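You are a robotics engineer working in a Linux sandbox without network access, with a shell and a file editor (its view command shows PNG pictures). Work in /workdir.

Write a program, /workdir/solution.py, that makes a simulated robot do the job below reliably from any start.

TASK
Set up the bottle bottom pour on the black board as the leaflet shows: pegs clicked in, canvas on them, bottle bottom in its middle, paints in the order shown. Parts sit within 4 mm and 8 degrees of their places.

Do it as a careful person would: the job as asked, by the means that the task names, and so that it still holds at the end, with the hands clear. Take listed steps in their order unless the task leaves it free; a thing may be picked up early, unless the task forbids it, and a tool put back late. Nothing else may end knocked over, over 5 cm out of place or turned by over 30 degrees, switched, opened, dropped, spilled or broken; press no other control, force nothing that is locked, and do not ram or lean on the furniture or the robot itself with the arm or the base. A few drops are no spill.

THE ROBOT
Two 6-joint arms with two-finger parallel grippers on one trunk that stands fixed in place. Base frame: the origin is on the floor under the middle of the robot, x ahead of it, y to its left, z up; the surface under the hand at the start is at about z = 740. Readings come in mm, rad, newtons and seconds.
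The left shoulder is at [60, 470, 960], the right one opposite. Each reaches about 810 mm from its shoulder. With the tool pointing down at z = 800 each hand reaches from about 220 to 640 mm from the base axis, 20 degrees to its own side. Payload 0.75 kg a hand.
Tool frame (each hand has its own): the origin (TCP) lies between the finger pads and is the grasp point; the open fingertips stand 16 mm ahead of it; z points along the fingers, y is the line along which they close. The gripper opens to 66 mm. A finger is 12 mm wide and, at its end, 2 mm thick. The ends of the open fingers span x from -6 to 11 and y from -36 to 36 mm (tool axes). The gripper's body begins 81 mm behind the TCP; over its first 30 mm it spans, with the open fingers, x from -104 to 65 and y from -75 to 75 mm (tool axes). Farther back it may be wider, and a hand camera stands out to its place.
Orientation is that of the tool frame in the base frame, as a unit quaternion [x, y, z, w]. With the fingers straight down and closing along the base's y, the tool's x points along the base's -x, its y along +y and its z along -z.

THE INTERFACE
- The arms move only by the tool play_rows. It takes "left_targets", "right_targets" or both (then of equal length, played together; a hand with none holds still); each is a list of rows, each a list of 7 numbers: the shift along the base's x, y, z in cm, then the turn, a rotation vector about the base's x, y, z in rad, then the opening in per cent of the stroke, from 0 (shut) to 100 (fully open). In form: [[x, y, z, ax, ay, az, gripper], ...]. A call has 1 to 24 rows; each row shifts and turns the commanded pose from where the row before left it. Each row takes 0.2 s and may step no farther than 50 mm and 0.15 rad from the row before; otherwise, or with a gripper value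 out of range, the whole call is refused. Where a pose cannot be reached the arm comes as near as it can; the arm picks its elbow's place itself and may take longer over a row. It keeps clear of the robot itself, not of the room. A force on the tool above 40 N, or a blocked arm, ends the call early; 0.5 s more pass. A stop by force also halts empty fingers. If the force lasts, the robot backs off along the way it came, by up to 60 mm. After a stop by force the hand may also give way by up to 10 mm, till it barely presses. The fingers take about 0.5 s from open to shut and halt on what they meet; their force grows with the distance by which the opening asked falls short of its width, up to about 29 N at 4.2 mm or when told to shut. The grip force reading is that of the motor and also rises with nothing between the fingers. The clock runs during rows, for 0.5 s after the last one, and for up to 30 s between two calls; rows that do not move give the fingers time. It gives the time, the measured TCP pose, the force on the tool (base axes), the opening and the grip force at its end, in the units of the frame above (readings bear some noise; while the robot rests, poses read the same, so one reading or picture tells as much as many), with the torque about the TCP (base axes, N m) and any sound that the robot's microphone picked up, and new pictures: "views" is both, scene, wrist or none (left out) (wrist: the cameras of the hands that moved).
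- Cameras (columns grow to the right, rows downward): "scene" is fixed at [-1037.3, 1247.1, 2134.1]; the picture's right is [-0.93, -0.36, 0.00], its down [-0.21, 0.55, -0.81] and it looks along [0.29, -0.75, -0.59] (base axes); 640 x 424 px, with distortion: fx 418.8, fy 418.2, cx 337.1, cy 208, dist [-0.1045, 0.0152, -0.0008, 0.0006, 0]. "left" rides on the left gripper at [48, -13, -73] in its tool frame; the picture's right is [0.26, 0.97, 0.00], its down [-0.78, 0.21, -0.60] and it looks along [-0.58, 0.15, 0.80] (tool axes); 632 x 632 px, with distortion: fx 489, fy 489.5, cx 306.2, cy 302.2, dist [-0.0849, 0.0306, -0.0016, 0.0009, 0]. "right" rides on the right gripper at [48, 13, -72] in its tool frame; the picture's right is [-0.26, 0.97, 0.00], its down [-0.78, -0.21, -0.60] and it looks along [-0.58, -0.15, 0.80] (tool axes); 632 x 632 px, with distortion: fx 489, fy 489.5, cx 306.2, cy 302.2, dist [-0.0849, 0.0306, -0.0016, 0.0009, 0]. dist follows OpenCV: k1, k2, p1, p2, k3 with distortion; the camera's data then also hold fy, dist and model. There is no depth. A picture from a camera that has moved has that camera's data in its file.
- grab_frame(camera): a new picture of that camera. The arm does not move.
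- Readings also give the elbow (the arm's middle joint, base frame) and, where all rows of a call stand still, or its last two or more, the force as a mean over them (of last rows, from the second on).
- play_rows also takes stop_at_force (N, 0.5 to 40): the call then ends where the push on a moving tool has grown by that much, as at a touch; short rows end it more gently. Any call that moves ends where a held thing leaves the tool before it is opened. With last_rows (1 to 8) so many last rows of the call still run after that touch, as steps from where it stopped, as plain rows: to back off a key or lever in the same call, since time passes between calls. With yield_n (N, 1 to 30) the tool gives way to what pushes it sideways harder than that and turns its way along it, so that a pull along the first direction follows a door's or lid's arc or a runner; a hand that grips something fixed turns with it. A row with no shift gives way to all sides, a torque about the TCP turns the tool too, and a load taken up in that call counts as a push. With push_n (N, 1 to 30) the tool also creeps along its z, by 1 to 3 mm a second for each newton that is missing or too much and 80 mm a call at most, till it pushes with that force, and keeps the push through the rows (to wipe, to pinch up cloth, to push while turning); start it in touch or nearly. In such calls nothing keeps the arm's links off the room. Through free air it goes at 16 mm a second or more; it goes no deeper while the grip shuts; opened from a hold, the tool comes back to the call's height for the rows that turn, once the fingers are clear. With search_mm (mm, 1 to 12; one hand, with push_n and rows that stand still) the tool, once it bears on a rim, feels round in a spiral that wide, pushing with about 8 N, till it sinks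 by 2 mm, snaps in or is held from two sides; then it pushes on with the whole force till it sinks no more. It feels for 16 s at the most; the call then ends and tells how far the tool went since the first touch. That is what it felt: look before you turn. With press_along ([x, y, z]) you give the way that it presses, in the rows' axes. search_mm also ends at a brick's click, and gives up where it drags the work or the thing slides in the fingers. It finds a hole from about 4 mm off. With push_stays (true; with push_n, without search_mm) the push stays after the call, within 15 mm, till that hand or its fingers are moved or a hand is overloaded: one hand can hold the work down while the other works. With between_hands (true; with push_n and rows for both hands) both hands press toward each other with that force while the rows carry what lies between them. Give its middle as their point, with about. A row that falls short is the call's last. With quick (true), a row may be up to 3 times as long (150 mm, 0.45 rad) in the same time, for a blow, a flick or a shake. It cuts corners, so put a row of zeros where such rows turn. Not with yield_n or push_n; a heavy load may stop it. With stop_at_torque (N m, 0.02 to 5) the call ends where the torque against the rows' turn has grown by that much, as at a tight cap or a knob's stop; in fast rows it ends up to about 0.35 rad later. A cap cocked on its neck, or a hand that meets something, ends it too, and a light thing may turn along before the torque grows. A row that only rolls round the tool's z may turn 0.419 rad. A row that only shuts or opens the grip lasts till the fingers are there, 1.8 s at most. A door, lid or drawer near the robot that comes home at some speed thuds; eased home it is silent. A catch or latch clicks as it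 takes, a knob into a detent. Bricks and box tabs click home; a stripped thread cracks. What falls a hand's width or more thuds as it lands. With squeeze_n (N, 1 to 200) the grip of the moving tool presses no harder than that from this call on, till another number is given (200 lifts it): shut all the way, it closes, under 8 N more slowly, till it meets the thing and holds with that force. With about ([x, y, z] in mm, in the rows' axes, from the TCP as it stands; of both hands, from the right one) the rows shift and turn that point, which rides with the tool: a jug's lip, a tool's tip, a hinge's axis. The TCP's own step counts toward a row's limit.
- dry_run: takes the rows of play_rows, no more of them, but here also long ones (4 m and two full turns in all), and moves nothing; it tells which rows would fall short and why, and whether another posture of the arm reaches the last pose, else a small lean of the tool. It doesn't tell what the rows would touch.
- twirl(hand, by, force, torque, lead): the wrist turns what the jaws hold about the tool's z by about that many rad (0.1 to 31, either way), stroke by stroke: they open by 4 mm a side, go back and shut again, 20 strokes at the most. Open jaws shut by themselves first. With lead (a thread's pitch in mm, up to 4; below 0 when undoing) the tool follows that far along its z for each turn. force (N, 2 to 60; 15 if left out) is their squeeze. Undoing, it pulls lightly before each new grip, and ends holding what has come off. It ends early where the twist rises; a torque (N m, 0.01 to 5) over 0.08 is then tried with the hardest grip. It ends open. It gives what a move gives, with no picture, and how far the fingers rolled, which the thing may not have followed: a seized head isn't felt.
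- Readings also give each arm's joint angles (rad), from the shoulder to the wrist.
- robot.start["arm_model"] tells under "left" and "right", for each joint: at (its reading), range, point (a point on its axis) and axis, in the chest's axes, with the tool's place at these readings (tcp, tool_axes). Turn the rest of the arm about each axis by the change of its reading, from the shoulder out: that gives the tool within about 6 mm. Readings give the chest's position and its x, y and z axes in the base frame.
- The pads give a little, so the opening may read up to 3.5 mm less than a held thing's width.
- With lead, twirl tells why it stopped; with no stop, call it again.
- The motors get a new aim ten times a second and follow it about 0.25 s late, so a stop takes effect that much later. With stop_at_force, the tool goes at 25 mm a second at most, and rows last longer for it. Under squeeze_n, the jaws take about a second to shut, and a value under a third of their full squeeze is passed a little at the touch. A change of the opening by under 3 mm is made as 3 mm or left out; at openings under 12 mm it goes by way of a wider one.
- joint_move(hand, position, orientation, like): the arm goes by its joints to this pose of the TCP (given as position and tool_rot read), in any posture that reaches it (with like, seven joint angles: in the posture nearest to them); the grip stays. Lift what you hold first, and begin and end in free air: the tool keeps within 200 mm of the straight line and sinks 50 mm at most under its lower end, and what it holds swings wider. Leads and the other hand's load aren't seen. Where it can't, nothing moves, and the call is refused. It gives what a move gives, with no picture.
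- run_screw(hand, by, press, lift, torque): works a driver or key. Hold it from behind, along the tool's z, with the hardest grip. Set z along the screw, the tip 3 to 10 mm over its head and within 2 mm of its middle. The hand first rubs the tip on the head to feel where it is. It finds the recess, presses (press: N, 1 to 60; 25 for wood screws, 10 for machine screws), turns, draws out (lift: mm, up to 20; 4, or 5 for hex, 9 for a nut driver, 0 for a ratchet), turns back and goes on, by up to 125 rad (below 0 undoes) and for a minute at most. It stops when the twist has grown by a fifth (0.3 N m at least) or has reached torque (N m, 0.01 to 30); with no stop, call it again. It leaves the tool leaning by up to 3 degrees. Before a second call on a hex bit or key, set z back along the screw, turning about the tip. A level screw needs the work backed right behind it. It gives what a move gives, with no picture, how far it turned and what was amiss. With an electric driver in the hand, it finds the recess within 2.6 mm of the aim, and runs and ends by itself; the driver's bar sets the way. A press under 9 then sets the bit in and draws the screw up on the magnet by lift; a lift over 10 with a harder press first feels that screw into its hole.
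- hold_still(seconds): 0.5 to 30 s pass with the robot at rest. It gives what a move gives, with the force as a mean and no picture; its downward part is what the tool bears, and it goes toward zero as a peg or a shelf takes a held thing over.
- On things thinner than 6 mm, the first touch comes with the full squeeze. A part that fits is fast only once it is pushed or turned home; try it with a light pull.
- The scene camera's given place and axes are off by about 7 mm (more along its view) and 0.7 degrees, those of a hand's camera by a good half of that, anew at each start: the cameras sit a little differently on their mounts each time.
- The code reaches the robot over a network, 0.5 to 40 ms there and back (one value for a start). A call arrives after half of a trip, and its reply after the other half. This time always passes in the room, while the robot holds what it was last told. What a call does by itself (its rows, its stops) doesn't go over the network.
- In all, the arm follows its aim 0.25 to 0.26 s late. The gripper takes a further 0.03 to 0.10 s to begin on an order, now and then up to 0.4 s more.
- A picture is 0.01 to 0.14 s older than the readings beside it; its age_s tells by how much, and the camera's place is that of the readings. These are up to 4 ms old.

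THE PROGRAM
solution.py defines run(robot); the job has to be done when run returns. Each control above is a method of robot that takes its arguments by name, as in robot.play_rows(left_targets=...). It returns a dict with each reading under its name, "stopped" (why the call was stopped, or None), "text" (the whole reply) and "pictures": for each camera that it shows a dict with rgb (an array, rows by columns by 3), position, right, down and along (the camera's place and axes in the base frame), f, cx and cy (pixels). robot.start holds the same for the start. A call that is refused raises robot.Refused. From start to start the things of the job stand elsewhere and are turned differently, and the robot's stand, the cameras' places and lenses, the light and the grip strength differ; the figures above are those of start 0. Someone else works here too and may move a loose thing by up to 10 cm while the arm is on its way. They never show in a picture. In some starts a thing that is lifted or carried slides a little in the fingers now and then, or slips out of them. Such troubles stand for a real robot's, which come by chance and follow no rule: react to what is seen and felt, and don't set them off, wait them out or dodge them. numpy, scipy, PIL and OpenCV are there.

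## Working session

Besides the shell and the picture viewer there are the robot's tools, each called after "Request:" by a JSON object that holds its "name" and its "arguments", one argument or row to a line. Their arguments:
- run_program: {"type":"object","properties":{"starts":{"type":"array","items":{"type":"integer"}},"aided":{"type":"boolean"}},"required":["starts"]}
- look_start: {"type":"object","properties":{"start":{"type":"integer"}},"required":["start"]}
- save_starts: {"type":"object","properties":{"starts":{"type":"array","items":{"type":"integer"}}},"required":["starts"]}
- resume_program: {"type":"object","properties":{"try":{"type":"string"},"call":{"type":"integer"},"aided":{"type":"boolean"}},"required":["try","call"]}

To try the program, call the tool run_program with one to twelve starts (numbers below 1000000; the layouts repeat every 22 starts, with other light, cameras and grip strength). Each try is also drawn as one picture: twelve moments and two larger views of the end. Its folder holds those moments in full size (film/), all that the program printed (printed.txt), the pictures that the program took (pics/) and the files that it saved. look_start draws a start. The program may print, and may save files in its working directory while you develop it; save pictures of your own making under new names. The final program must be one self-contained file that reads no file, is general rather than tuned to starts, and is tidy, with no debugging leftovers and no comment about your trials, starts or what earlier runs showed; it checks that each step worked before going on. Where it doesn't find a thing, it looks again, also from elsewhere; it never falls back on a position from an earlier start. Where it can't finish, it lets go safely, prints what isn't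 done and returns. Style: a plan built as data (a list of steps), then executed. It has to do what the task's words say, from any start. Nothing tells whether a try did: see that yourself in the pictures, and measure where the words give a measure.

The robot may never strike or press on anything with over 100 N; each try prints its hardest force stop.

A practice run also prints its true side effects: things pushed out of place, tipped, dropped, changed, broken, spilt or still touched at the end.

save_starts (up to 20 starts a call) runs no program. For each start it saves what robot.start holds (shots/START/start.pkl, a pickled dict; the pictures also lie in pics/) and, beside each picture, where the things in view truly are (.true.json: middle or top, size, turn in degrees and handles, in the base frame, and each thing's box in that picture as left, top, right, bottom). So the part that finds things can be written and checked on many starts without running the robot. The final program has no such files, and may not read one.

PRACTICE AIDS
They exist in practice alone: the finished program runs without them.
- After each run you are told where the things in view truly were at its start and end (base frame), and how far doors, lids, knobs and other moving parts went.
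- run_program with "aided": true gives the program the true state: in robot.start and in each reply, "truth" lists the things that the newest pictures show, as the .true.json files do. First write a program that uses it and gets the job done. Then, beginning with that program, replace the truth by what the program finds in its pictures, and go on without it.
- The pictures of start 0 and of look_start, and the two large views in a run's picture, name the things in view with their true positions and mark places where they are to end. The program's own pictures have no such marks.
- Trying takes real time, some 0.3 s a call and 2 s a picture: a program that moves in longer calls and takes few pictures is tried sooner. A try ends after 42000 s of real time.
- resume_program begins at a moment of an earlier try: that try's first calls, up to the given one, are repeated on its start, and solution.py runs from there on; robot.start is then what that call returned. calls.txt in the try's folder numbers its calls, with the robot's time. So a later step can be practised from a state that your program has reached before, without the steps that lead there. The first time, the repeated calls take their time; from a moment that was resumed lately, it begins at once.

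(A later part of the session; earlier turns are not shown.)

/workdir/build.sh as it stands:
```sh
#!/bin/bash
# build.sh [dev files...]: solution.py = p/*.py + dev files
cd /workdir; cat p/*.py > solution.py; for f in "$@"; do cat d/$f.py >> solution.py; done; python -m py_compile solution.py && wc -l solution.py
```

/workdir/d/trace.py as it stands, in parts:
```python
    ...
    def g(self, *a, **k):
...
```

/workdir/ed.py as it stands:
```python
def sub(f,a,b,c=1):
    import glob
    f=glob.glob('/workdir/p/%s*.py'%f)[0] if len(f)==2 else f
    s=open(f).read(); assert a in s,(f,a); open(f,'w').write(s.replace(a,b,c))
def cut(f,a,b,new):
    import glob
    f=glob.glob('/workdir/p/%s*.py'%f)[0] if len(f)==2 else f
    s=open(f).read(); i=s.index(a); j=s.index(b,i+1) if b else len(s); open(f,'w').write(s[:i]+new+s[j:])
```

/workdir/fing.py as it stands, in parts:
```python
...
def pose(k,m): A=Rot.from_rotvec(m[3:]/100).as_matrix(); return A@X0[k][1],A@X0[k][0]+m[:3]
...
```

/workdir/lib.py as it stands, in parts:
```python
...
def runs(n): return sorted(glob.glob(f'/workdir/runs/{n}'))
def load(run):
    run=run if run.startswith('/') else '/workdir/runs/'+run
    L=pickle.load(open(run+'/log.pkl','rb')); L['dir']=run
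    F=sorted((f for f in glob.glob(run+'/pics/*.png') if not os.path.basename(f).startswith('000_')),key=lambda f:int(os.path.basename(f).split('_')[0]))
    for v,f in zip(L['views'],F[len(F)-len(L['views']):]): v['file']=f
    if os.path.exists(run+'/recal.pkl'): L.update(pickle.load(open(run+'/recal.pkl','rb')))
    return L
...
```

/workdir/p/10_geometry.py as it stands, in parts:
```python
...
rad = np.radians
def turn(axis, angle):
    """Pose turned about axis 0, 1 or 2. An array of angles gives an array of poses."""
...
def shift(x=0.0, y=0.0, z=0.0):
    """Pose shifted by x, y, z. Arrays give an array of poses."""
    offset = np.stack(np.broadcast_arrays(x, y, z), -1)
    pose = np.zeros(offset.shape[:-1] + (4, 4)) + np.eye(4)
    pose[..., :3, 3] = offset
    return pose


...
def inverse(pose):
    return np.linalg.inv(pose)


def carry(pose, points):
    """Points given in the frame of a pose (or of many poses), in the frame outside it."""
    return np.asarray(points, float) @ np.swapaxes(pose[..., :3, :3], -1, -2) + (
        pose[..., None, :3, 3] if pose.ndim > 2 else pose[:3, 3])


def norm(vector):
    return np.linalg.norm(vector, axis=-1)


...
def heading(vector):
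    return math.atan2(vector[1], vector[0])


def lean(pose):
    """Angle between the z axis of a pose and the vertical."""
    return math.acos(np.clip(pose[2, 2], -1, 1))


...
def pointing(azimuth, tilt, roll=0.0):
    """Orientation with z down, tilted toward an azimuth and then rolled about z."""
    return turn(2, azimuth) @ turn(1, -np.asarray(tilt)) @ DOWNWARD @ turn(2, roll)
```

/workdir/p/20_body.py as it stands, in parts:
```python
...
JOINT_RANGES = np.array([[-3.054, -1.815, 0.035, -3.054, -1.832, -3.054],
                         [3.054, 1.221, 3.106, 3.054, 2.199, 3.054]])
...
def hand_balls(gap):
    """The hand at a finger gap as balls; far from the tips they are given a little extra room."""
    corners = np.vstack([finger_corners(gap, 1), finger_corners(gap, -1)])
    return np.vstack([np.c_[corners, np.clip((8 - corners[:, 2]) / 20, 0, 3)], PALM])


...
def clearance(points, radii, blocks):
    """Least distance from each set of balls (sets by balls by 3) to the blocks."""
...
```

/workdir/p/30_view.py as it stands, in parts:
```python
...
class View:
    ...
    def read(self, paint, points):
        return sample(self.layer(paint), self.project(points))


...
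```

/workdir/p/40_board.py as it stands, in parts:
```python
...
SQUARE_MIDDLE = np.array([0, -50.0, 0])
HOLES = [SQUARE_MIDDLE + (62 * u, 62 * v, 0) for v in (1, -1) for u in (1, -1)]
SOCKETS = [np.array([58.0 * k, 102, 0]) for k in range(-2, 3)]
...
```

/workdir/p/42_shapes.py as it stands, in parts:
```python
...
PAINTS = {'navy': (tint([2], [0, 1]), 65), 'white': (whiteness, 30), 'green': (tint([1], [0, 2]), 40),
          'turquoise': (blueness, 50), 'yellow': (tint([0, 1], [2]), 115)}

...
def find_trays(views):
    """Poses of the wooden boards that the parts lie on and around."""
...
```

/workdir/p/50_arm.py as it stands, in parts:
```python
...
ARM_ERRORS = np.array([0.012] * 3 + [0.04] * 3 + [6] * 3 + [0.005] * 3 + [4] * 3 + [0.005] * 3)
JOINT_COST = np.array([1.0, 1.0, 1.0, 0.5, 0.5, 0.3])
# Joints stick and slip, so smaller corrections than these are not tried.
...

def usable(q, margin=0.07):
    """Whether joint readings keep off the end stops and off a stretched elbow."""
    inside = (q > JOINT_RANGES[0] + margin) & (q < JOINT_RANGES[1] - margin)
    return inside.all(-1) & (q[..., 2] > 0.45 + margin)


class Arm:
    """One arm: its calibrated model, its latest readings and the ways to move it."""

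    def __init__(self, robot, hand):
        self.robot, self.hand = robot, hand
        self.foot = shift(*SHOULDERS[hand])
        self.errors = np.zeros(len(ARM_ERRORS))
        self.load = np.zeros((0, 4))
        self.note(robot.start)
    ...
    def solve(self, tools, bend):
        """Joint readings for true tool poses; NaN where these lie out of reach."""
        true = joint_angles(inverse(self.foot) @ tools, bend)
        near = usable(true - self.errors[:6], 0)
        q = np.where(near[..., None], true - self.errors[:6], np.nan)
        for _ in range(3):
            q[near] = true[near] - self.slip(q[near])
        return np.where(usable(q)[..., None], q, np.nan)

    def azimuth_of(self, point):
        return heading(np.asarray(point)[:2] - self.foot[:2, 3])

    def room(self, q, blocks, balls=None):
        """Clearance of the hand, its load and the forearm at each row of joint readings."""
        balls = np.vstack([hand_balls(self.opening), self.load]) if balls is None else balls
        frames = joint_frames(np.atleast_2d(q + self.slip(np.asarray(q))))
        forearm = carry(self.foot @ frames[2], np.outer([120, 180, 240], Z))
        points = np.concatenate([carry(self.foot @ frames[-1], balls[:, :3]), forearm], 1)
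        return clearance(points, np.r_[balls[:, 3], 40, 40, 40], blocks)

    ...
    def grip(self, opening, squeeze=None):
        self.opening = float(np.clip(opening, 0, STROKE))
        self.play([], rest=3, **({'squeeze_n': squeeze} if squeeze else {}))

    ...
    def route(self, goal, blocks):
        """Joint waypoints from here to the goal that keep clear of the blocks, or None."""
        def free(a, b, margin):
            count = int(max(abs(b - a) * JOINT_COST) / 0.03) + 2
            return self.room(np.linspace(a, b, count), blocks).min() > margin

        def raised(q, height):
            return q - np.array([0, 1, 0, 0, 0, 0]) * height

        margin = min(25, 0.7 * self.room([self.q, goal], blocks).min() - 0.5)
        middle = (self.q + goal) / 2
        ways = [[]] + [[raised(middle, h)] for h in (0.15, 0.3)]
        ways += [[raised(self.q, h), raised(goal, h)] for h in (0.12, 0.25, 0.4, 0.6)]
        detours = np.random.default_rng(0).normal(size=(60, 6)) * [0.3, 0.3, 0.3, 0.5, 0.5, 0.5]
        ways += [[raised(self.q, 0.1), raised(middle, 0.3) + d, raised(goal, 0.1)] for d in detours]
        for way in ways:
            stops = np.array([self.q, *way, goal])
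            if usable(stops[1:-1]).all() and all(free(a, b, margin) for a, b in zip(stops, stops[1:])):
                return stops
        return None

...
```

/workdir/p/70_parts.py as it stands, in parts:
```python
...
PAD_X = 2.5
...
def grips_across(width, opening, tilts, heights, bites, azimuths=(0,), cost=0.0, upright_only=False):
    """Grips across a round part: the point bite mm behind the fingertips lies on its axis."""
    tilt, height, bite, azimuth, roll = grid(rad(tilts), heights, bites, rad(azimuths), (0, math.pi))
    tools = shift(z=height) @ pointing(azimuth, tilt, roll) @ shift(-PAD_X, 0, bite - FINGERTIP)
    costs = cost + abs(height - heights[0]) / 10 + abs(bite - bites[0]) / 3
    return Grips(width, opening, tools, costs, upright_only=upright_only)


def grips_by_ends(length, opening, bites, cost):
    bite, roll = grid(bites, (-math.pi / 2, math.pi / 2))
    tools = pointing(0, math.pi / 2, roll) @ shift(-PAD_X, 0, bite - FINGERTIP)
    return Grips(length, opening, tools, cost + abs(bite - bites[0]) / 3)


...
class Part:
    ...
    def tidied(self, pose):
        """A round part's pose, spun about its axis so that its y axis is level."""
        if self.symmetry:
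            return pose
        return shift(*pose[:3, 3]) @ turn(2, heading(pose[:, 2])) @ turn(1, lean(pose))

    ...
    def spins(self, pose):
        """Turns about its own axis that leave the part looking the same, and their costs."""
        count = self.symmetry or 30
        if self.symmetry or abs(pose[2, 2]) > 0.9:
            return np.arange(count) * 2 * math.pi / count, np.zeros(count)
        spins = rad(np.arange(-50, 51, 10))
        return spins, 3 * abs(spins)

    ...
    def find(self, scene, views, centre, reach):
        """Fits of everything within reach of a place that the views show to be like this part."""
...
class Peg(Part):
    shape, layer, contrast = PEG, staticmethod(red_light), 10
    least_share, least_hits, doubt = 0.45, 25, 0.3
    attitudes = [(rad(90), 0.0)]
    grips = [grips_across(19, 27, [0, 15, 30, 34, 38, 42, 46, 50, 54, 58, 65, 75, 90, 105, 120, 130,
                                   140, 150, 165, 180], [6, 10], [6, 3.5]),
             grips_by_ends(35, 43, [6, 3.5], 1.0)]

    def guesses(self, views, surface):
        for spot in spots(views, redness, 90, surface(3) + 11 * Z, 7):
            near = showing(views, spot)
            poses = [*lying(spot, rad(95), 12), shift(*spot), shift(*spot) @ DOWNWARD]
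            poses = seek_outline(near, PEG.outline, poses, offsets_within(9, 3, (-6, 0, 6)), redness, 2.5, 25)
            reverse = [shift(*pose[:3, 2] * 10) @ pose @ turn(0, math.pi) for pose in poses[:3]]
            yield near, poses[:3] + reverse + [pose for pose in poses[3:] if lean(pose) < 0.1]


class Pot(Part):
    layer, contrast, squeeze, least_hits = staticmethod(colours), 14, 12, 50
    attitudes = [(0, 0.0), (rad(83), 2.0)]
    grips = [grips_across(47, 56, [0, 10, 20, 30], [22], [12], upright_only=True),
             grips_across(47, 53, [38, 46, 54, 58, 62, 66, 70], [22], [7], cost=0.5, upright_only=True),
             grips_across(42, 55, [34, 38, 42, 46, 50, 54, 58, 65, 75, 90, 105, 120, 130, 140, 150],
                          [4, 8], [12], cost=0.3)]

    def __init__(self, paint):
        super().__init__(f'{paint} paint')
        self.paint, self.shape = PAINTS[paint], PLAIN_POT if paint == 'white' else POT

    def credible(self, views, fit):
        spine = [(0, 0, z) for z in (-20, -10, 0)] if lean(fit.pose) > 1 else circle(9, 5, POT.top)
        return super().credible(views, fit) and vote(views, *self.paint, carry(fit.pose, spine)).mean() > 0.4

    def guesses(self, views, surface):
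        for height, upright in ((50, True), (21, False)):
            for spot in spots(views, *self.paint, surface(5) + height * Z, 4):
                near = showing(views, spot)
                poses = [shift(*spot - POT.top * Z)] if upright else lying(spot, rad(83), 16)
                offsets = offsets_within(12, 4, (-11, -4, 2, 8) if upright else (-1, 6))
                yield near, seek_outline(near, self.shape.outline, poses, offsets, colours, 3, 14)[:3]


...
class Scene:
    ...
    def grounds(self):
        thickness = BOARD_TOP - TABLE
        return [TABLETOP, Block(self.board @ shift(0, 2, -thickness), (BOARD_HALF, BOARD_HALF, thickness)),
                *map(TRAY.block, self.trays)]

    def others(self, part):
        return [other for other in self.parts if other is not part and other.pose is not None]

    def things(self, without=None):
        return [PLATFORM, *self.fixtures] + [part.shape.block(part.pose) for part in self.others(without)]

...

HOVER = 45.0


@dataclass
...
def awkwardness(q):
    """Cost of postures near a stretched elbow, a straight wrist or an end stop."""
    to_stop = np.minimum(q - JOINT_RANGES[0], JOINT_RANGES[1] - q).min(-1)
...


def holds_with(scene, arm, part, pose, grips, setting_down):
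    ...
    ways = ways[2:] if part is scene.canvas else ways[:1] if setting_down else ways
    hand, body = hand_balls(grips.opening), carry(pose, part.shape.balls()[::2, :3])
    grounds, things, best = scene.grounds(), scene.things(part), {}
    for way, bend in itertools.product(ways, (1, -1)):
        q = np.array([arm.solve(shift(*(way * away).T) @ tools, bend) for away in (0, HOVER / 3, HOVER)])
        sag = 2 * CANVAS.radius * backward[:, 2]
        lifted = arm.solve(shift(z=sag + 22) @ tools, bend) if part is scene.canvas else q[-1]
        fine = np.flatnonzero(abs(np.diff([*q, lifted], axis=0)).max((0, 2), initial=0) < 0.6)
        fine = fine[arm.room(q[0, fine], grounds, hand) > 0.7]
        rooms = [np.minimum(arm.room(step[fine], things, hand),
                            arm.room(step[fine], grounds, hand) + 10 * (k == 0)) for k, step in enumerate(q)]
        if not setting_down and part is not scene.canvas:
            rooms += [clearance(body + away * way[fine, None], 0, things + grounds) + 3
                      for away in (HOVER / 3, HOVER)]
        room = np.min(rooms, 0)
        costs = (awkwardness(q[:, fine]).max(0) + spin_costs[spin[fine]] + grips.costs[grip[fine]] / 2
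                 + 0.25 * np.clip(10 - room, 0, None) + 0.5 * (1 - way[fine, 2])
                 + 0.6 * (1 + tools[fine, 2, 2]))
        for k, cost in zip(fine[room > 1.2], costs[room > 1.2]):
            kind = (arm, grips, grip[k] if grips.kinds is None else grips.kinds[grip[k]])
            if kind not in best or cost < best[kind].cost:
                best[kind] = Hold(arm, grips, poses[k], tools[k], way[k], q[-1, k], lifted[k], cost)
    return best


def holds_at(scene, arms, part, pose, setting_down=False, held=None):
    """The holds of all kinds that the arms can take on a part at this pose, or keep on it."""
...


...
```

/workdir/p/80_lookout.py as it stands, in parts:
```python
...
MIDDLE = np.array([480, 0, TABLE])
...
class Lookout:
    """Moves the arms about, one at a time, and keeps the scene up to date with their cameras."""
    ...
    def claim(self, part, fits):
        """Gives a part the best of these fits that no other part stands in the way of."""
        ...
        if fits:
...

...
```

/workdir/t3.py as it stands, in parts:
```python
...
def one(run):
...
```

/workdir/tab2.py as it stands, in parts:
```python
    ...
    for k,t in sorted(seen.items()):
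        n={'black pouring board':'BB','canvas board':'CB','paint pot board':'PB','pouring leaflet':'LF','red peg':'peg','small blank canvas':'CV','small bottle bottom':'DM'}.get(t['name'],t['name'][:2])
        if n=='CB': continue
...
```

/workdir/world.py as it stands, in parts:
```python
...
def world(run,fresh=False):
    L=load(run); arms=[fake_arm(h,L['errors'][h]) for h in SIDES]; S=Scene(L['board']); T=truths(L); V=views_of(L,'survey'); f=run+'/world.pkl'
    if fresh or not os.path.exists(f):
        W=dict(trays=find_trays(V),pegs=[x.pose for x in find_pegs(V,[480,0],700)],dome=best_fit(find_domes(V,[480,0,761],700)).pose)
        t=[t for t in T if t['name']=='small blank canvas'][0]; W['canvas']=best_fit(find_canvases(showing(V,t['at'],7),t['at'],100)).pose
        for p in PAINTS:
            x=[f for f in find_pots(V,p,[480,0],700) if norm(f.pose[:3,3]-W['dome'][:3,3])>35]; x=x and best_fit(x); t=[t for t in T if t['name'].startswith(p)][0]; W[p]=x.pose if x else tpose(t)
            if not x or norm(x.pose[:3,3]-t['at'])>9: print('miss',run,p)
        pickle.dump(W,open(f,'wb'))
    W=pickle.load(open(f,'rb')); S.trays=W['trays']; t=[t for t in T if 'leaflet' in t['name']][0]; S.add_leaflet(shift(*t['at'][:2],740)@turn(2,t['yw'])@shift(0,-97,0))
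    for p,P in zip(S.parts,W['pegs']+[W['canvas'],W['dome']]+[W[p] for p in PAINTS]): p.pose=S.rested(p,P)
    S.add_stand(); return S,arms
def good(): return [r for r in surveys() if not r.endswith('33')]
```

View /workdir/v/a.png

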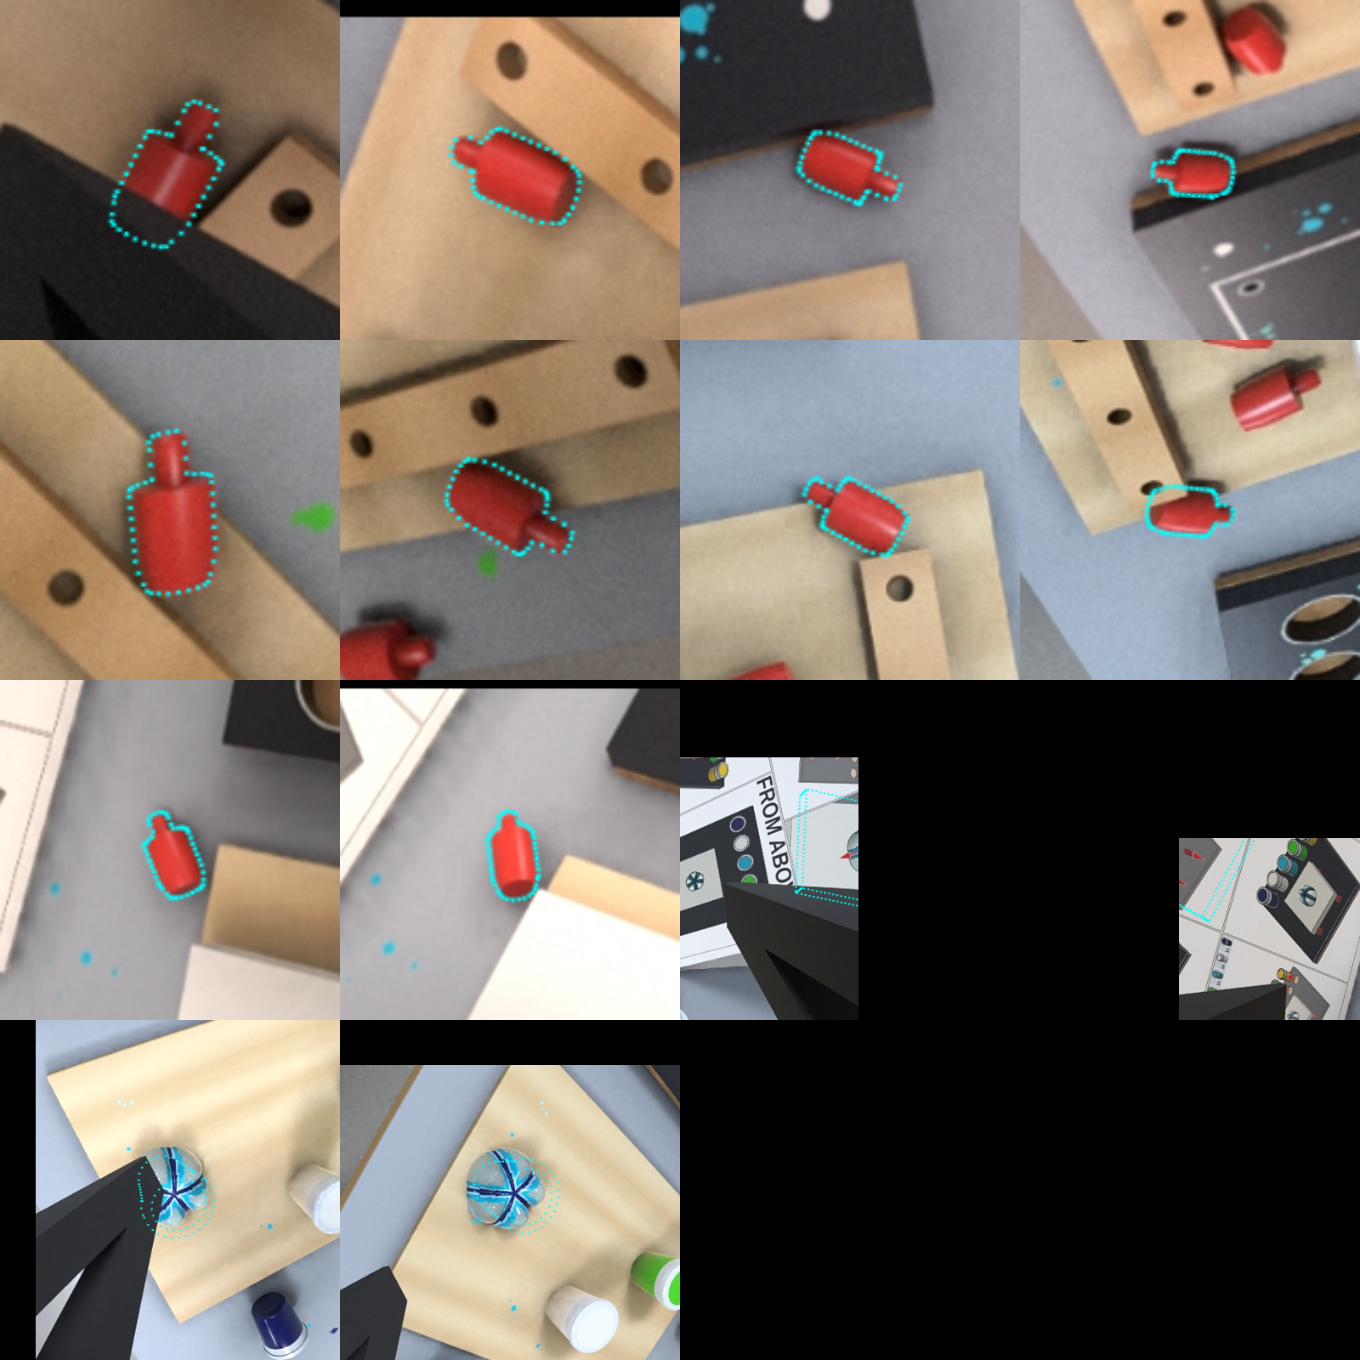

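```bash
cd /workdir && python - <<'E'
from ed import *
sub('70','''             grips_by_ends(35, 43, [6, 3.5], 1.0)]''','''             grips_by_ends(35, 43, [6, 3.5], 1.0),
             grips_across(19, 23, [50, 70, 90, 110, 130, 150], [1, -2, 6], [4], cost=3.0),
             grips_across(8, 15, [90, 105, 120, 135, 150], [-14.5], [4, 2], cost=4.0)]''')
E
cat > t8.py <<'E'
from world import *
def W(n): return world([r for r in good() if r.endswith('start%d'%n)][0])
for n,idx in ((25,0),(25,3),(32,0),(38,2),(42,1)):
    S,arms=W(n); p=S.pegs[idx]; H=holds_at(S,arms,p,p.tidied(p.pose))
    print(n,idx,sorted((round(float(h.cost),1),p.grips.index(h.grips),h.arm.hand[0]) for h in H.values())[:8])
S,arms=W(42); p=S.pegs[1]; c=S.canvas.pose; S.canvas.pose=None; H=holds_at(S,arms,p,p.tidied(p.pose)); print('no canvas',sorted((round(float(h.cost),1),p.grips.index(h.grips),round(180-np.degrees(lean(h.tool)))) for h in H.values())[:8]); print(c[:3,3],[t[:3,3] for t in S.trays])
for n in (23,42):
    S,arms=W(n); print(n,S.board[:3,3],np.degrees(heading(S.board[:,0])))
    for s in SOCKETS: g=S.board@shift(*s+13*Z); print(g[:3,3],[round(norm(g[:2,3]-a.foot[:2,3])) for a in arms])
    print(S.fixtures[0].pose[:3,3])
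E
python t8.py; cat t1.py
```

```text
25 0 [(3.9, 3, 'l'), (4.0, 3, 'l'), (4.0, 3, 'l'), (4.0, 3, 'l'), (4.0, 3, 'l'), (4.0, 3, 'l'), (4.0, 3, 'l'), (4.0, 3, 'l')]
25 3 [(2.6, 2, 'l'), (2.8, 3, 'l'), (2.8, 3, 'l'), (3.1, 3, 'l'), (3.1, 3, 'l'), (3.2, 3, 'l'), (3.4, 2, 'l'), (3.5, 3, 'l')]
32 0 [(2.0, 3, 'l'), (2.0, 3, 'l'), (2.1, 3, 'l'), (2.4, 3, 'l'), (2.4, 3, 'l'), (2.4, 3, 'l'), (2.6, 3, 'l'), (2.7, 3, 'l')]
38 2 [(2.0, 3, 'l'), (2.0, 3, 'l'), (2.2, 3, 'l'), (2.3, 3, 'l'), (2.4, 3, 'l'), (2.4, 3, 'l'), (2.6, 3, 'l'), (2.6, 3, 'l')]
42 1 []
no canvas [(4.5, 2, 40)]
[597.76 350.42 785.74] [array([547.06, 349.99, 744.1 ]), array([ 560.5 , -247.63,  744.23])]
23 [534.57  14.75 761.  ] -86.80630890336687
[629.95 136.25 774.  ] [660, 832]
[633.18  78.34 774.  ] [694, 793]
[636.42  20.43 774.  ] [731, 757]
[639.65 -37.48 774.  ] [770, 723]
[642.88 -95.39 774.  ] [812, 693]
[876.48 -52.01 844.23]
42 [545.43  50.27 761.  ] -90.04077735343446
[647.51 166.19 774.  ] [661, 866]
[647.47 108.19 774.  ] [690, 824]
[647.43  50.19 774.  ] [722, 785]
[647.39  -7.81 774.  ] [757, 747]
[647.35 -65.81 774.  ] [795, 713]
[904.8   96.18 844.23]
from lib import *
names={'peg':'red peg','canvas':'small blank canvas','bottle':'small bottle bottom'}
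def one(run):
    L=load(run); V=views_of(L,'survey'); T=truths(L); w=Lookout.__new__(Lookout); S=w.scene=Scene(L['board']); t0=time.time(); S.trays=find_trays(V); o=run[-2:]+' trays %d'%len(S.trays); worst=1
    for p in S.parts:
        F=p.find(S,V,MIDDLE,700); n=names.get(p.name.split()[0],p.name+' pot')
        if not w.claim(p,F): o+=' | %s NONE'%p.name; continue
        f=min(F,key=lambda f:norm(f.pose[:2,3]-p.pose[:2,3])); t=min((t for t in T if t['name']==n),key=lambda t:norm(t['at']-p.pose[:3,3])); e=p.pose[:3,3]-t['at']; dt=np.degrees(lean(p.pose))-t['tilt']
        if norm(e[:2])>6 or abs(e[2])>2 or abs(dt)>7 or f.share<p.least_share+0.1: o+=' | %s %s dt %.0f share %.2f'%(p.name,e.round(1),dt,f.share)
    return o+' %.0fs'%(time.time()-t0)
R=[r for r in surveys() if not r.endswith('33')]+runs('015_*')
for o in pmap(one,R): print(o)
L=load('022_start0'); V=[view_of(L,L['views'][k],False) for k in range(18,23)]; S=Scene(L['board'])
for W,r in((V[:2],50),(V,170)): print([(f.pose[:3,3].round(1).tolist(),int(np.degrees(lean(f.pose))),f.hits,f.in_sight) for f in S.pegs[0].find(S,W,np.array([316,-12,770]),r)])
```

```bash
cd /workdir && cat > t8.py <<'E'
from world import *
def W(n): return world([r for r in good() if r.endswith('start%d'%n)][0])
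for n,k in ((23,2),(42,3)):
    S,arms=W(n)
    for p,h in zip(S.pegs,HOLES): p.pose=S.board@shift(*h+6.5*Z)
    S.canvas.pose=S.board@shift(*SQUARE_MIDDLE+32.5*Z); S.dome.pose=S.board@shift(*SQUARE_MIDDLE+53.5*Z); P=list(S.pots.values())
    for p,s in list(zip(P,SOCKETS))[:k]: p.pose=S.board@shift(*s+13*Z)
    g=S.board@shift(*SOCKETS[k]+13*Z); B=S.grounds()+S.things(P[k]); names=['table','board','tray','tray','plat','leaf','rack','x','x']+[p.name for p in S.others(P[k])]
    for a in arms:
      for op in (53,51):
        res=[]
        for tilt in range(34,80,2):
          for az in range(-40,41,4):
            for roll in (0,math.pi):
                T=shift(*g[:3,3]+22*Z)@pointing(a.azimuth_of(g[:3,3])+rad(az),rad(tilt),roll)@shift(-PAD_X,0,7-16)
                for bend in (1,-1):
                    q=a.solve(T,bend)
                    if np.isfinite(q).all():
                        r=[a.room(q,[b],hand_balls(op))[0] for b in B]; res.append((round(float(min(r)),1),names[int(np.argmin(r))],tilt,az,round(roll),q[[2,4]].round(2).tolist()))
        print(n,a.hand,op,sorted(res,reverse=True)[:8:2])
E
python t8.py
```

```text
23 left 53 [(1.0, 'canvas', 52, -16, 0, [0.78, 0.44]), (0.4, 'white paint', 46, 0, 0, [0.71, 0.47]), (0.2, 'white paint', 50, -16, 3, [0.76, -0.48]), (0.1, 'canvas', 50, -12, 0, [0.77, -0.43])]
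23 left 51 [(1.0, 'canvas', 52, -16, 0, [0.78, 0.44]), (0.4, 'white paint', 46, 0, 0, [0.71, 0.47]), (0.2, 'white paint', 50, -16, 3, [0.76, -0.48]), (0.1, 'canvas', 50, -12, 0, [0.77, -0.43])]
23 right 53 []
23 right 51 []
42 left 53 []
42 left 51 []
42 right 53 []
42 right 51 []
```

```bash
cd /workdir && python - <<'E'
from ed import *
cut('50','def usable(','class Arm:','''def usable(q, slack=0.0):
    """Whether joint readings keep off the end stops and off a stretched elbow."""
    return ((q > WORKING_RANGES[0] - slack) & (q < WORKING_RANGES[1] + slack)).all(-1)


''')
sub('50','JOINT_COST =','''WORKING_RANGES = JOINT_RANGES + [[0.07, 0.07, 0.45, 0.07, 0.07, 0.07], [-0.07, -0.005, -0.07, -0.07, -0.07, -0.07]]
JOINT_COST =''')
sub('50','usable(true - self.errors[:6], 0)','usable(true - self.errors[:6], 0.07)')
E
python t8.py
cat > t9.py <<'E'
from world import *
def W(n): return world([r for r in good() if r.endswith('start%d'%n)][0])
S,arms=W(42); p=S.pegs[1]; a=arms[0]; B=S.grounds()+S.things(p); names=['table','board','tray','tray','plat','leaf','rack','x','x']+[p.name for p in S.others(p)]
H=holds_at(S,arms,p,p.tidied(p.pose)); print(sorted((round(float(h.cost),1),p.grips.index(h.grips),h.arm.hand[0]) for h in H.values())[:8])
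for g in p.grips:
  res=[]
  for sp in rad(np.arange(-70,71,5)):
    for T0 in g.tools:
        T=p.tidied(p.pose)@turn(2,sp)@T0
        for bend in (1,-1):
            q=a.solve(T,bend)
            if np.isfinite(q).all():
                r=[a.room(q,[b],hand_balls(g.opening))[0] for b in B]; res.append((round(float(min(r)),1),names[int(np.argmin(r))],round(np.degrees(sp)),round(180-np.degrees(lean(T))),q[[1,2,4]].round(2).tolist()))
  print(g.width,g.opening,sorted(res,reverse=True)[:5])
E
python t9.py
```

```text
23 left 53 [(4.3, 'white paint', 48, -20, 0, [0.61, 0.61]), (3.3, 'white paint', 50, -20, 0, [0.67, 0.56]), (3.3, 'white paint', 46, -16, 0, [0.6, 0.61]), (3.0, 'white paint', 48, -16, 0, [0.67, 0.54])]
23 left 51 [(4.3, 'white paint', 48, -20, 0, [0.61, 0.61]), (3.4, 'white paint', 46, -16, 0, [0.6, 0.61]), (3.3, 'white paint', 50, -20, 0, [0.67, 0.56]), (3.1, 'white paint', 48, -16, 0, [0.67, 0.54])]
23 right 53 [(-8.2, 'board', 62, 4, 3, [0.78, -0.07]), (-11.4, 'canvas', 68, -4, 0, [0.84, -0.08]), (-13.0, 'peg 1', 68, 0, 0, [0.82, -0.04]), (-13.0, 'canvas', 66, 4, 0, [0.81, 0.13])]
23 right 51 [(-8.2, 'board', 62, 4, 3, [0.78, -0.07]), (-11.4, 'canvas', 68, -4, 0, [0.84, -0.08]), (-13.0, 'peg 1', 68, 0, 0, [0.82, -0.04]), (-13.0, 'canvas', 66, 4, 0, [0.81, 0.13])]
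42 left 53 [(-4.3, 'canvas', 52, 0, 0, [0.63, 0.37]), (-6.5, 'canvas', 66, -16, 0, [0.79, -0.35]), (-6.6, 'green paint', 68, -16, 0, [0.81, -0.36]), (-6.6, 'canvas', 64, -16, 0, [0.77, -0.35])]
42 left 51 [(-4.3, 'canvas', 52, 0, 0, [0.63, 0.37]), (-6.5, 'canvas', 66, -16, 0, [0.79, -0.35]), (-6.6, 'green paint', 68, -16, 0, [0.81, -0.36]), (-6.6, 'canvas', 64, -16, 0, [0.77, -0.35])]
42 right 53 [(7.7, 'canvas', 54, 0, 0, [0.69, 0.34]), (7.5, 'canvas', 54, 4, 0, [0.68, -0.3]), (7.4, 'canvas', 54, 8, 0, [0.66, -0.34]), (7.3, 'green paint', 54, -4, 0, [0.68, -0.3])]
42 right 51 [(8.1, 'canvas', 54, 0, 0, [0.69, 0.34]), (8.0, 'green paint', 54, -4, 0, [0.68, -0.3]), (7.8, 'canvas', 54, 4, 0, [0.68, -0.3]), (7.7, 'canvas', 54, 8, 0, [0.66, -0.34])]
[]
19 27 [(-1.1, 'tray', -10, 26, [1.21, 0.59, 0.89]), (-1.5, 'canvas', -10, 26, [1.18, 0.64, 0.86]), (-1.6, 'canvas', -10, 26, [1.21, 0.59, 0.88]), (-2.1, 'tray', -15, 28, [1.18, 0.66, 0.79]), (-2.1, 'tray', -15, 28, [1.16, 0.71, 0.76])]
35 43 []
19 23 [(-0.1, 'table', -20, 27, [1.21, 0.6, 0.85]), (-0.9, 'tray', -25, 31, [1.14, 0.77, 0.72]), (-0.9, 'tray', -25, 31, [1.14, 0.77, -0.75]), (-1.0, 'table', -25, 31, [1.17, 0.72, 0.74]), (-1.0, 'table', -25, 31, [1.17, 0.72, -0.78])]
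8 15 []
```

```bash
cd /workdir && python - <<'E'
from ed import *
sub('70','grips_across(19, 23, [50, 70, 90, 110, 130, 150], [1, -2, 6], [4], cost=3.0)','grips_across(19, 23, range(50, 131, 5), [6, 0], [3], cost=3.0)')
sub('70','grips_across(47, 53, [38, 46, 54, 58, 62, 66, 70], [22], [7]','grips_across(47, 53, [38, 44, 47, 50, 54, 58, 62, 66, 70], [22], [7]')
sub('70','count = self.symmetry or 30','count = self.symmetry or 45')
cut('70','''        fine = fine[arm.room(q[0, fine], grounds, hand) > 0.7]''','''            kind = (arm''','''        above_ground = arm.room(q[0, fine], grounds, hand)
        fine, above_ground = fine[above_ground > BRUSH], above_ground[above_ground > BRUSH]
        rooms = [arm.room(step[fine], things + grounds * (k > 0), hand) for k, step in enumerate(q)]
        if not setting_down and part is not scene.canvas:
            rooms += [clearance(body + away * way[fine, None], 0, things + grounds) + 3
                      for away in (HOVER / 3, HOVER)]
        room = np.min(rooms, 0)
        costs = (awkwardness(q[:, fine]).max(0) + spin_costs[spin[fine]] + grips.costs[grip[fine]] / 2
                 + 0.25 * np.clip(10 - np.minimum(room, above_ground + 10), 0, None)
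                 + 3 * np.clip(1.2 - np.minimum(room, above_ground + 0.5), 0, None)
                 + 0.5 * (1 - way[fine, 2]) + 0.6 * (1 + tools[fine, 2, 2]))
        for k, cost in zip(fine[room > BRUSH], costs[room > BRUSH]):
''')
sub('70','HOVER = 45.0','HOVER = 45.0\n# Where nothing else will do, the padded model of the hand may reach this far into a thing.\nBRUSH = -1.5')
sub('50','margin = min(25, 0.7 * self.room([self.q, goal], blocks).min() - 0.5)','room = self.room([self.q, goal], blocks).min()\n        margin = min(25, 0.7 * room - 0.5, room - 0.5)')
E
rm runs/*_start29/world.pkl; python - <<'E'
import sys; sys.path.insert(0,'/workdir')
s=open('/workdir/world.py').read()
i=s.index("        W=dict(trays"); j=s.index("        pickle.dump(W")
s=s[:i]+'''        w=Lookout.__new__(Lookout); w.scene=S; S.trays=find_trays(V)
        for p in S.parts: w.claim(p,p.find(S,V,MIDDLE,700))
        W=dict(trays=S.trays,pegs=[p.pose for p in S.pegs],dome=S.dome.pose,canvas=S.canvas.pose,**{k:p.pose for k,p in S.pots.items()})
'''+s[j:]
open('/workdir/world.py','w').write(s)
E
python t3.py
```

```text
t0 |p L1:1,1 R0:1,0|p L0:1,0|p L0:0,0|p L1:1,1 L0:0,0|c L0:2,3|b R0:0,1|n R2:0,3|w R1:0,0|t R0:0,0|g R0:0,0|y R0:0,0 31s
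23 |p L0:0,0 R0:1,1|p L0:1,0|p L0:1,1|p L0:0,0|c L0:3,3|b R0:0,2|n R0:0,0 L0:0,0|w R0:0,0 L1:1,2|t R1:1,0 L1:1,4|g R1:1,2|y R1:0,1 35s
24 |p L1:3,1 L0:0,1|p L1:1,1 L0:1,0|p L0:2,0 L0:0,1|p L0:1,1|c L0:2,3|b R0:0,1|n R1:0,1|w R0:0,1|t R0:0,0|g R0:0,0|y R2:0,0 R2:0,1 40s
25 |p L1:5,1 L0:0,1|p L0:2,1|p L0:0,0|p L3:3,2 L0:1,0|c L0:2,3|b R0:0,1|n R2:0,0 L2:1,0|w R0:0,1|t R0:0,0|g R0:0,0|y R0:0,0 36s
26 |p L0:0,0 R0:2,1|p L0:3,1|p L0:3,1|p L0:2,1 L0:0,0|c L0:2,3|b R0:0,2|n R2:0,1 L2:0,1|w R1:0,1|t R2:0,0 R2:0,1|g R2:0,0 R2:0,0|y R0:0,0 35s
27 |p L0:1,1|p L0:2,0|p L0:1,0 R0:1,0|p L1:1,1 R0:1,0|c L0:2,3|b R0:0,1|n R0:0,0|w R0:0,0|t R0:0,0|g R1:0,1|y R1:0,3 33s
28 |p L0:2,0 R0:1,1|p L0:0,0 L0:0,0|p L1:1,1 L0:1,0|p L0:0,0|c L0:2,3|b R0:0,2|n R2:1,1 L0:0,0|w R0:0,0 L0:0,0|t R0:0,0 L1:0,1|g R1:1,1|y R2:0,1 44s
29 |p L0:0,0 R0:1,1|p L1:3,1 L0:0,0|p L0:2,1|p L0:1,1|c L0:2,3|b R0:0,2|n R2:0,0 L0:0,0|w R0:0,0 L0:0,0|t R2:1,3|g R0:0,0|y R2:1,0 R2:0,0 35s
30 |p L0:2,0 L0:2,0|p L0:2,1|p L1:1,1 L0:0,0|p L0:1,2 L0:0,0|c L0:2,3|b R0:0,2|n R2:1,1 L0:0,0|w R0:0,0 L0:0,0|t R1:1,2|g R1:1,1|y R1:0,0 41s
31 |p L1:2,1 R0:1,1|p L0:1,0|p L0:0,0 L0:0,0|p L0:0,0|c L0:2,3|b R0:0,2|n R2:0,1 L2:0,1|w R2:0,1 L0:0,0|t R1:0,0|g R0:0,0|y R0:0,0 39s
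32 |p L3:2,2 L0:0,0|p L0:2,0|p L0:0,0|p L1:2,1 L0:0,0|c L0:2,3|b R0:0,2|n R0:0,0 L0:0,0|w R1:0,1|t R2:0,1|g R0:0,0|y R0:0,0 37s
34 |p L0:2,1|p L0:0,0|p L0:0,0|p L1:1,1 L0:0,0|c L0:2,3|b R0:0,2|n R0:0,0 L0:0,0|w R1:0,1|t R1:0,0|g R0:0,0|y R2:1,0 R2:0,0 32s
35 |p L0:0,0 L0:1,1|p L0:2,1|p L0:2,0 L0:1,0|p L0:1,0|c L0:2,3|b R0:0,1|n R1:0,1|w R1:0,0|t R2:0,0|g R0:0,0|y R0:0,0 32s
36 |p L0:1,0|p L0:0,0 L0:0,0|p L0:1,0 R0:2,1|p L0:1,0|c L0:2,3|b R0:0,2|n R0:0,0 L0:0,0|w R2:0,0 L0:0,0|t R1:0,1|g R0:0,0|y R2:0,1 37s
37 |p L1:1,1 R0:0,1|p L0:1,0|p L0:0,0|p L0:1,0 L0:0,0|c L0:2,3|b R0:0,2|n R0:0,0 L1:0,1|w R1:0,2|t R1:0,0|g R0:0,0|y R0:0,0 38s
38 |p L0:0,0|p L0:1,0 R0:1,0|p L3:2,2 L0:0,2|p L0:3,0 R0:2,0|c L0:2,3|b R0:0,2|n R0:0,0|w R0:0,0|t R0:0,0|g R0:0,0|y R2:1,1 59s
39 |p L0:0,0 R0:2,1|p L0:0,0|p L1:1,1 L0:0,1|p L0:4,1|c L0:2,3|b R0:0,1|n R1:0,1|w R0:0,0|t R0:0,0|g R0:0,0|y R2:0,0 30s
41 |p L0:0,0 L0:0,3|p R0:2,1|p L0:0,0|p L0:0,0|c L0:2,3|b R0:0,2|n R1:0,0|w R2:0,0 R2:0,1|t R2:0,0|g R0:0,0|y R0:0,0 29s
42 |p L0:5,1|p L2:6,2 L0:0,0|p L2:3,2|p L0:1,0|c L0:3,3|b R0:0,2|n R0:0,0 L0:0,0|w R0:0,0 L1:0,2|t R2:0,0 L1:1,3|g R1:1,4|y R2:1,2 31s
43 |p L0:0,1|p L0:0,0|p L0:3,1|p L0:3,1|c L0:2,3|b R0:0,1|n R2:0,0 L2:0,1|w R0:0,1|t R2:0,0|g R0:0,0|y R0:0,0 23s
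```

```bash
cd /workdir && cat > chk.py <<'E'
"""chk.py RUNGLOB: troubles and true final errors"""
from lib import *
import collections,re
for r in runs(sys.argv[1]):
    D=open(r+'/dev.txt').read().split('\n'); L=pickle.load(open(r+'/log.pkl','rb')); T={}; pegs=[]
    for v in L['views']:
        for t in v['truth'] or []:
            T[t['name']]=t
    n=int(r.split('start')[1]); o='%s L%d calls %d views %d '%(os.path.basename(r),n%22,L['log'][-1][3],len(L['views']))
    if 'black pouring board' in T:
        B=T['black pouring board']; F=inverse(shift(*B['centre'][:2],761)@turn(2,rad(B['yaw'])))
        G={'small blank canvas':(0,-52,32.5),'small bottle bottom':(0,-52,53.5),**{p+' paint pot':(58*(k-2),100,14) for k,p in enumerate(('navy','white','turquoise','green','yellow'))}}
        o+='err '+' '.join('%.1f'%norm(carry(F,T[k]['centre'])-g) if k in T else '?' for k,g in G.items())
    print(o,'snaps',sum('heard: snap' in d for d in D),'|',open(r+'/printed.txt').read().strip()[-150:].replace('\n',' '))
    C=collections.Counter(d[3:] for d in D if d.startswith('!!'))
    for k,c in C.items(): print('     ',c,k)
    for d in D:
        if 'heard' in d and 'snap' not in d: print('     ',d.strip()[:150])
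E
./build.sh log trace full
```

```text
2012 solution.py
```

Request:
{"name": "run_program", "arguments": {
  "starts": [45,46,47,48],
  "aided": true
}}

```text
start 45: the program ran to its end; ended at 2225 s after 2246 calls; force stops 0; side effects: bp peg3 on the floor; picture: runs/032_start45/film.png
truly, at the start (base frame, mm): black pouring board middle [540.0, 10.0, 750.0], turned -88.0 degrees; small blank canvas middle [610.0, 299.0, 787.0], turned -92.0 degrees; small bottle bottom middle [414.0, -303.0, 759.0], turned 0.0 degrees; navy paint pot middle [585.0, -251.0, 775.0], turned -138.0 degrees; white paint pot middle [489.0, -281.0, 775.0], turned 163.0 degrees; turquoise paint pot middle [713.0, -391.0, 775.0], turned -143.0 degrees; green paint pot middle [698.0, -331.0, 775.0], turned 4.0 degrees; yellow paint pot middle [489.0, -362.0, 775.0], turned -89.0 degrees; red peg middle [516.0, 434.0, 749.0], turned -41.0 degrees; red peg middle [493.0, 279.0, 758.0], turned 105.0 degrees; red peg middle [386.0, 304.0, 749.0], turned 173.0 degrees; red peg middle [494.0, 217.0, 758.0], turned -27.0 degrees; canvas board middle [560.0, 301.0, 759.0], turned -92.0 degrees; paint pot board middle [573.0, -345.0, 744.0], turned -92.0 degrees
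truly, at the end (base frame, mm): black pouring board middle [540.0, 10.0, 750.0], turned -88.0 degrees; small blank canvas middle [610.0, 299.0, 787.0], turned -92.0 degrees; small bottle bottom middle [414.0, -303.0, 759.0], turned 0.0 degrees; navy paint pot middle [585.0, -251.0, 775.0], turned -138.0 degrees; white paint pot middle [489.0, -281.0, 775.0], turned 163.0 degrees; turquoise paint pot middle [713.0, -391.0, 775.0], turned -143.0 degrees; green paint pot middle [698.0, -331.0, 775.0], turned 4.0 degrees; yellow paint pot middle [489.0, -362.0, 775.0], turned -89.0 degrees; red peg middle [547.0, 72.0, 768.0], turned 165.0 degrees; red peg middle [553.0, -52.0, 768.0], turned 123.0 degrees; red peg middle [386.0, 304.0, 749.0], turned 173.0 degrees; paint pot board middle [573.0, -345.0, 744.0], turned -92.0 degrees; canvas board middle [560.0, 301.0, 759.0], turned -92.0 degrees
Giving up: the peg 3 cannot be set in place.
Not in place: peg 3, peg 4, canvas, bottle bottom, navy paint, white paint, turquoise paint, green paint, yellow paint.

start 46: the program ran to its end; ended at 2253 s after 2314 calls; force stops 0; side effects: none; picture: runs/032_start46/film.png
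truly, at the start (base frame, mm): black pouring board middle [462.0, -64.0, 750.0], turned -88.0 degrees; small blank canvas middle [485.0, 267.0, 787.0], turned -85.0 degrees; small bottle bottom middle [303.0, -292.0, 762.0], turned -152.0 degrees; navy paint pot middle [339.0, -426.0, 775.0], turned 176.0 degrees; white paint pot middle [448.0, -300.0, 775.0], turned -90.0 degrees; turquoise paint pot middle [382.0, -260.0, 775.0], turned 4.0 degrees; green paint pot middle [521.0, -270.0, 775.0], turned -18.0 degrees; yellow paint pot middle [654.0, -455.0, 760.0], turned -68.0 degrees; red peg middle [527.0, 138.0, 749.0], turned -95.0 degrees; red peg middle [442.0, 367.0, 759.0], turned -58.0 degrees; red peg middle [354.0, 260.0, 759.0], turned 5.0 degrees; red peg middle [296.0, 250.0, 758.0], turned 21.0 degrees; paint pot board middle [448.0, -350.0, 744.0], turned -90.0 degrees; canvas board middle [435.0, 262.0, 759.0], turned -85.0 degrees
truly, at the end (base frame, mm): black pouring board middle [462.0, -64.0, 750.0], turned -88.0 degrees; small blank canvas middle [485.0, 267.0, 787.0], turned -85.0 degrees; small bottle bottom middle [303.0, -292.0, 762.0], turned -152.0 degrees; navy paint pot middle [339.0, -426.0, 775.0], turned 176.0 degrees; white paint pot middle [448.0, -300.0, 775.0], turned -90.0 degrees; turquoise paint pot middle [382.0, -260.0, 775.0], turned 4.0 degrees; green paint pot middle [521.0, -270.0, 775.0], turned -18.0 degrees; yellow paint pot middle [654.0, -455.0, 760.0], turned -68.0 degrees; red peg middle [442.0, 367.0, 759.0], turned -58.0 degrees; paint pot board middle [448.0, -350.0, 744.0], turned -90.0 degrees; canvas board middle [435.0, 262.0, 759.0], turned -85.0 degrees
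Giving up: the peg 3 cannot be set in place.
Not in place: peg 3, peg 4, canvas, bottle bottom, navy paint, white paint, turquoise paint, green paint, yellow paint.

start 47: the program ran to its end; ended at 1521 s after 1261 calls; force stops 0; side effects: none; picture: runs/032_start47/film.png
truly, at the start (base frame, mm): black pouring board middle [453.0, -63.0, 750.0], turned -88.0 degrees; small blank canvas middle [517.0, 247.0, 787.0], turned -89.0 degrees; small bottle bottom middle [347.0, -362.0, 762.0], turned 101.0 degrees; navy paint pot middle [631.0, -346.0, 761.0], turned -62.0 degrees; white paint pot middle [521.0, -423.0, 775.0], turned -165.0 degrees; turquoise paint pot middle [313.0, -462.0, 775.0], turned -22.0 degrees; green paint pot middle [532.0, -306.0, 775.0], turned -75.0 degrees; yellow paint pot middle [399.0, -444.0, 775.0], turned 33.0 degrees; red peg middle [334.0, 379.0, 749.0], turned 61.0 degrees; red peg middle [401.0, 280.0, 758.0], turned 153.0 degrees; red peg middle [331.0, 101.0, 749.0], turned 56.0 degrees; red peg middle [379.0, 185.0, 758.0], turned 14.0 degrees; paint pot board middle [435.0, -380.0, 744.0], turned -85.0 degrees; canvas board middle [467.0, 246.0, 759.0], turned -89.0 degrees
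truly, at the end (base frame, mm): black pouring board middle [453.0, -62.0, 750.0], turned -88.0 degrees; small blank canvas middle [402.0, -64.0, 794.0], turned -88.0 degrees; small bottle bottom middle [401.0, -62.0, 815.0], turned -89.0 degrees; navy paint pot middle [550.0, 56.0, 775.0], turned -110.0 degrees; white paint pot middle [550.0, -3.0, 775.0], turned 81.0 degrees; turquoise paint pot middle [553.0, -58.0, 775.0], turned -131.0 degrees; green paint pot middle [556.0, -117.0, 775.0], turned 165.0 degrees; yellow paint pot middle [555.0, -176.0, 775.0], turned -104.0 degrees; paint pot board middle [435.0, -380.0, 744.0], turned -85.0 degrees; canvas board middle [467.0, 246.0, 759.0], turned -89.0 degrees
The pour is set up.

start 48: the program ran to its end; ended at 1379 s after 1164 calls; force stops 0; side effects: none; picture: runs/032_start48/film.png
truly, at the start (base frame, mm): black pouring board middle [454.0, -14.0, 750.0], turned -93.0 degrees; small blank canvas middle [487.0, 336.0, 787.0], turned -94.0 degrees; small bottle bottom middle [329.0, -284.0, 762.0], turned 135.0 degrees; navy paint pot middle [652.0, -422.0, 761.0], turned 111.0 degrees; white paint pot middle [478.0, -306.0, 775.0], turned 60.0 degrees; turquoise paint pot middle [261.0, -397.0, 760.0], turned -96.0 degrees; green paint pot middle [653.0, -325.0, 760.0], turned -115.0 degrees; yellow paint pot middle [456.0, -399.0, 775.0], turned -89.0 degrees; red peg middle [424.0, 236.0, 758.0], turned 50.0 degrees; red peg middle [363.0, 239.0, 758.0], turned 116.0 degrees; red peg middle [291.0, 255.0, 758.0], turned 89.0 degrees; red peg middle [375.0, 290.0, 758.0], turned 13.0 degrees; paint pot board middle [456.0, -349.0, 744.0], turned -89.0 degrees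; canvas board middle [437.0, 339.0, 759.0], turned -94.0 degrees; pouring leaflet middle [760.0, -61.0, 873.0], turned -84.0 degrees
truly, at the end (base frame, mm): black pouring board middle [454.0, -14.0, 750.0], turned -93.0 degrees; small blank canvas middle [401.0, -11.0, 794.0], turned -94.0 degrees; small bottle bottom middle [401.0, -10.0, 815.0], turned -21.0 degrees; navy paint pot middle [559.0, 98.0, 775.0], turned 112.0 degrees; white paint pot middle [557.0, 39.0, 775.0], turned -39.0 degrees; turquoise paint pot middle [554.0, -19.0, 775.0], turned -65.0 degrees; green paint pot middle [551.0, -77.0, 775.0], turned -90.0 degrees; yellow paint pot middle [546.0, -135.0, 775.0], turned 168.0 degrees; red peg middle [467.0, 48.0, 769.0], turned 65.0 degrees; canvas board middle [438.0, 339.0, 759.0], turned -94.0 degrees; paint pot board middle [456.0, -349.0, 744.0], turned -89.0 degrees
The pour is set up.
```

```bash
cd /workdir; python chk.py '032_*'
```

```text
032_start45 L1 calls 2246 views 477 err 315.4 324.6 383.8 382.6 411.0 292.0 302.3 snaps 2 |  peg 3 cannot be set in place. Not in place: peg 3, peg 4, canvas, bottle bottom, navy paint, white paint, turquoise paint, green paint, yellow paint.
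      1 the peg 3 is not where it was thought to be
      11 the peg 3 is nowhere to be seen
      #346 None heard: thud, thud
032_start46 L2 calls 2314 views 477 err 341.2 255.7 528.8 317.8 268.7 157.5 292.5 snaps 2 |  peg 3 cannot be set in place. Not in place: peg 3, peg 4, canvas, bottle bottom, navy paint, white paint, turquoise paint, green paint, yellow paint.
      1 the peg 3 is not where it was thought to be
      11 the peg 3 is nowhere to be seen
032_start47 L3 calls 1261 views 244 err 1.1 1.9 1.8 2.6 0.5 1.2 2.5 snaps 4 | The pour is set up.
      4 the peg 3 is not where it was thought to be
      2 the peg 3 has slid in the fingers
      1 the peg 4 has slid in the fingers
      1 the peg 4 is not where it was thought to be
      1 the navy paint has slid in the fingers
      1 the navy paint is not where it was thought to be
      10 something is in the way of the right hand
      1 the white paint has slid in the fingers
      1 the turquoise paint has slid in the fingers
032_start48 L4 calls 1164 views 214 err 1.2 1.7 1.7 0.3 0.3 0.2 1.8 snaps 4 | The pour is set up.
      2 something is in the way of the left hand
      1 the peg 3 is not where it was thought to be
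      1 the peg 4 is not where it was thought to be
      1 the turquoise paint has slid in the fingers
```

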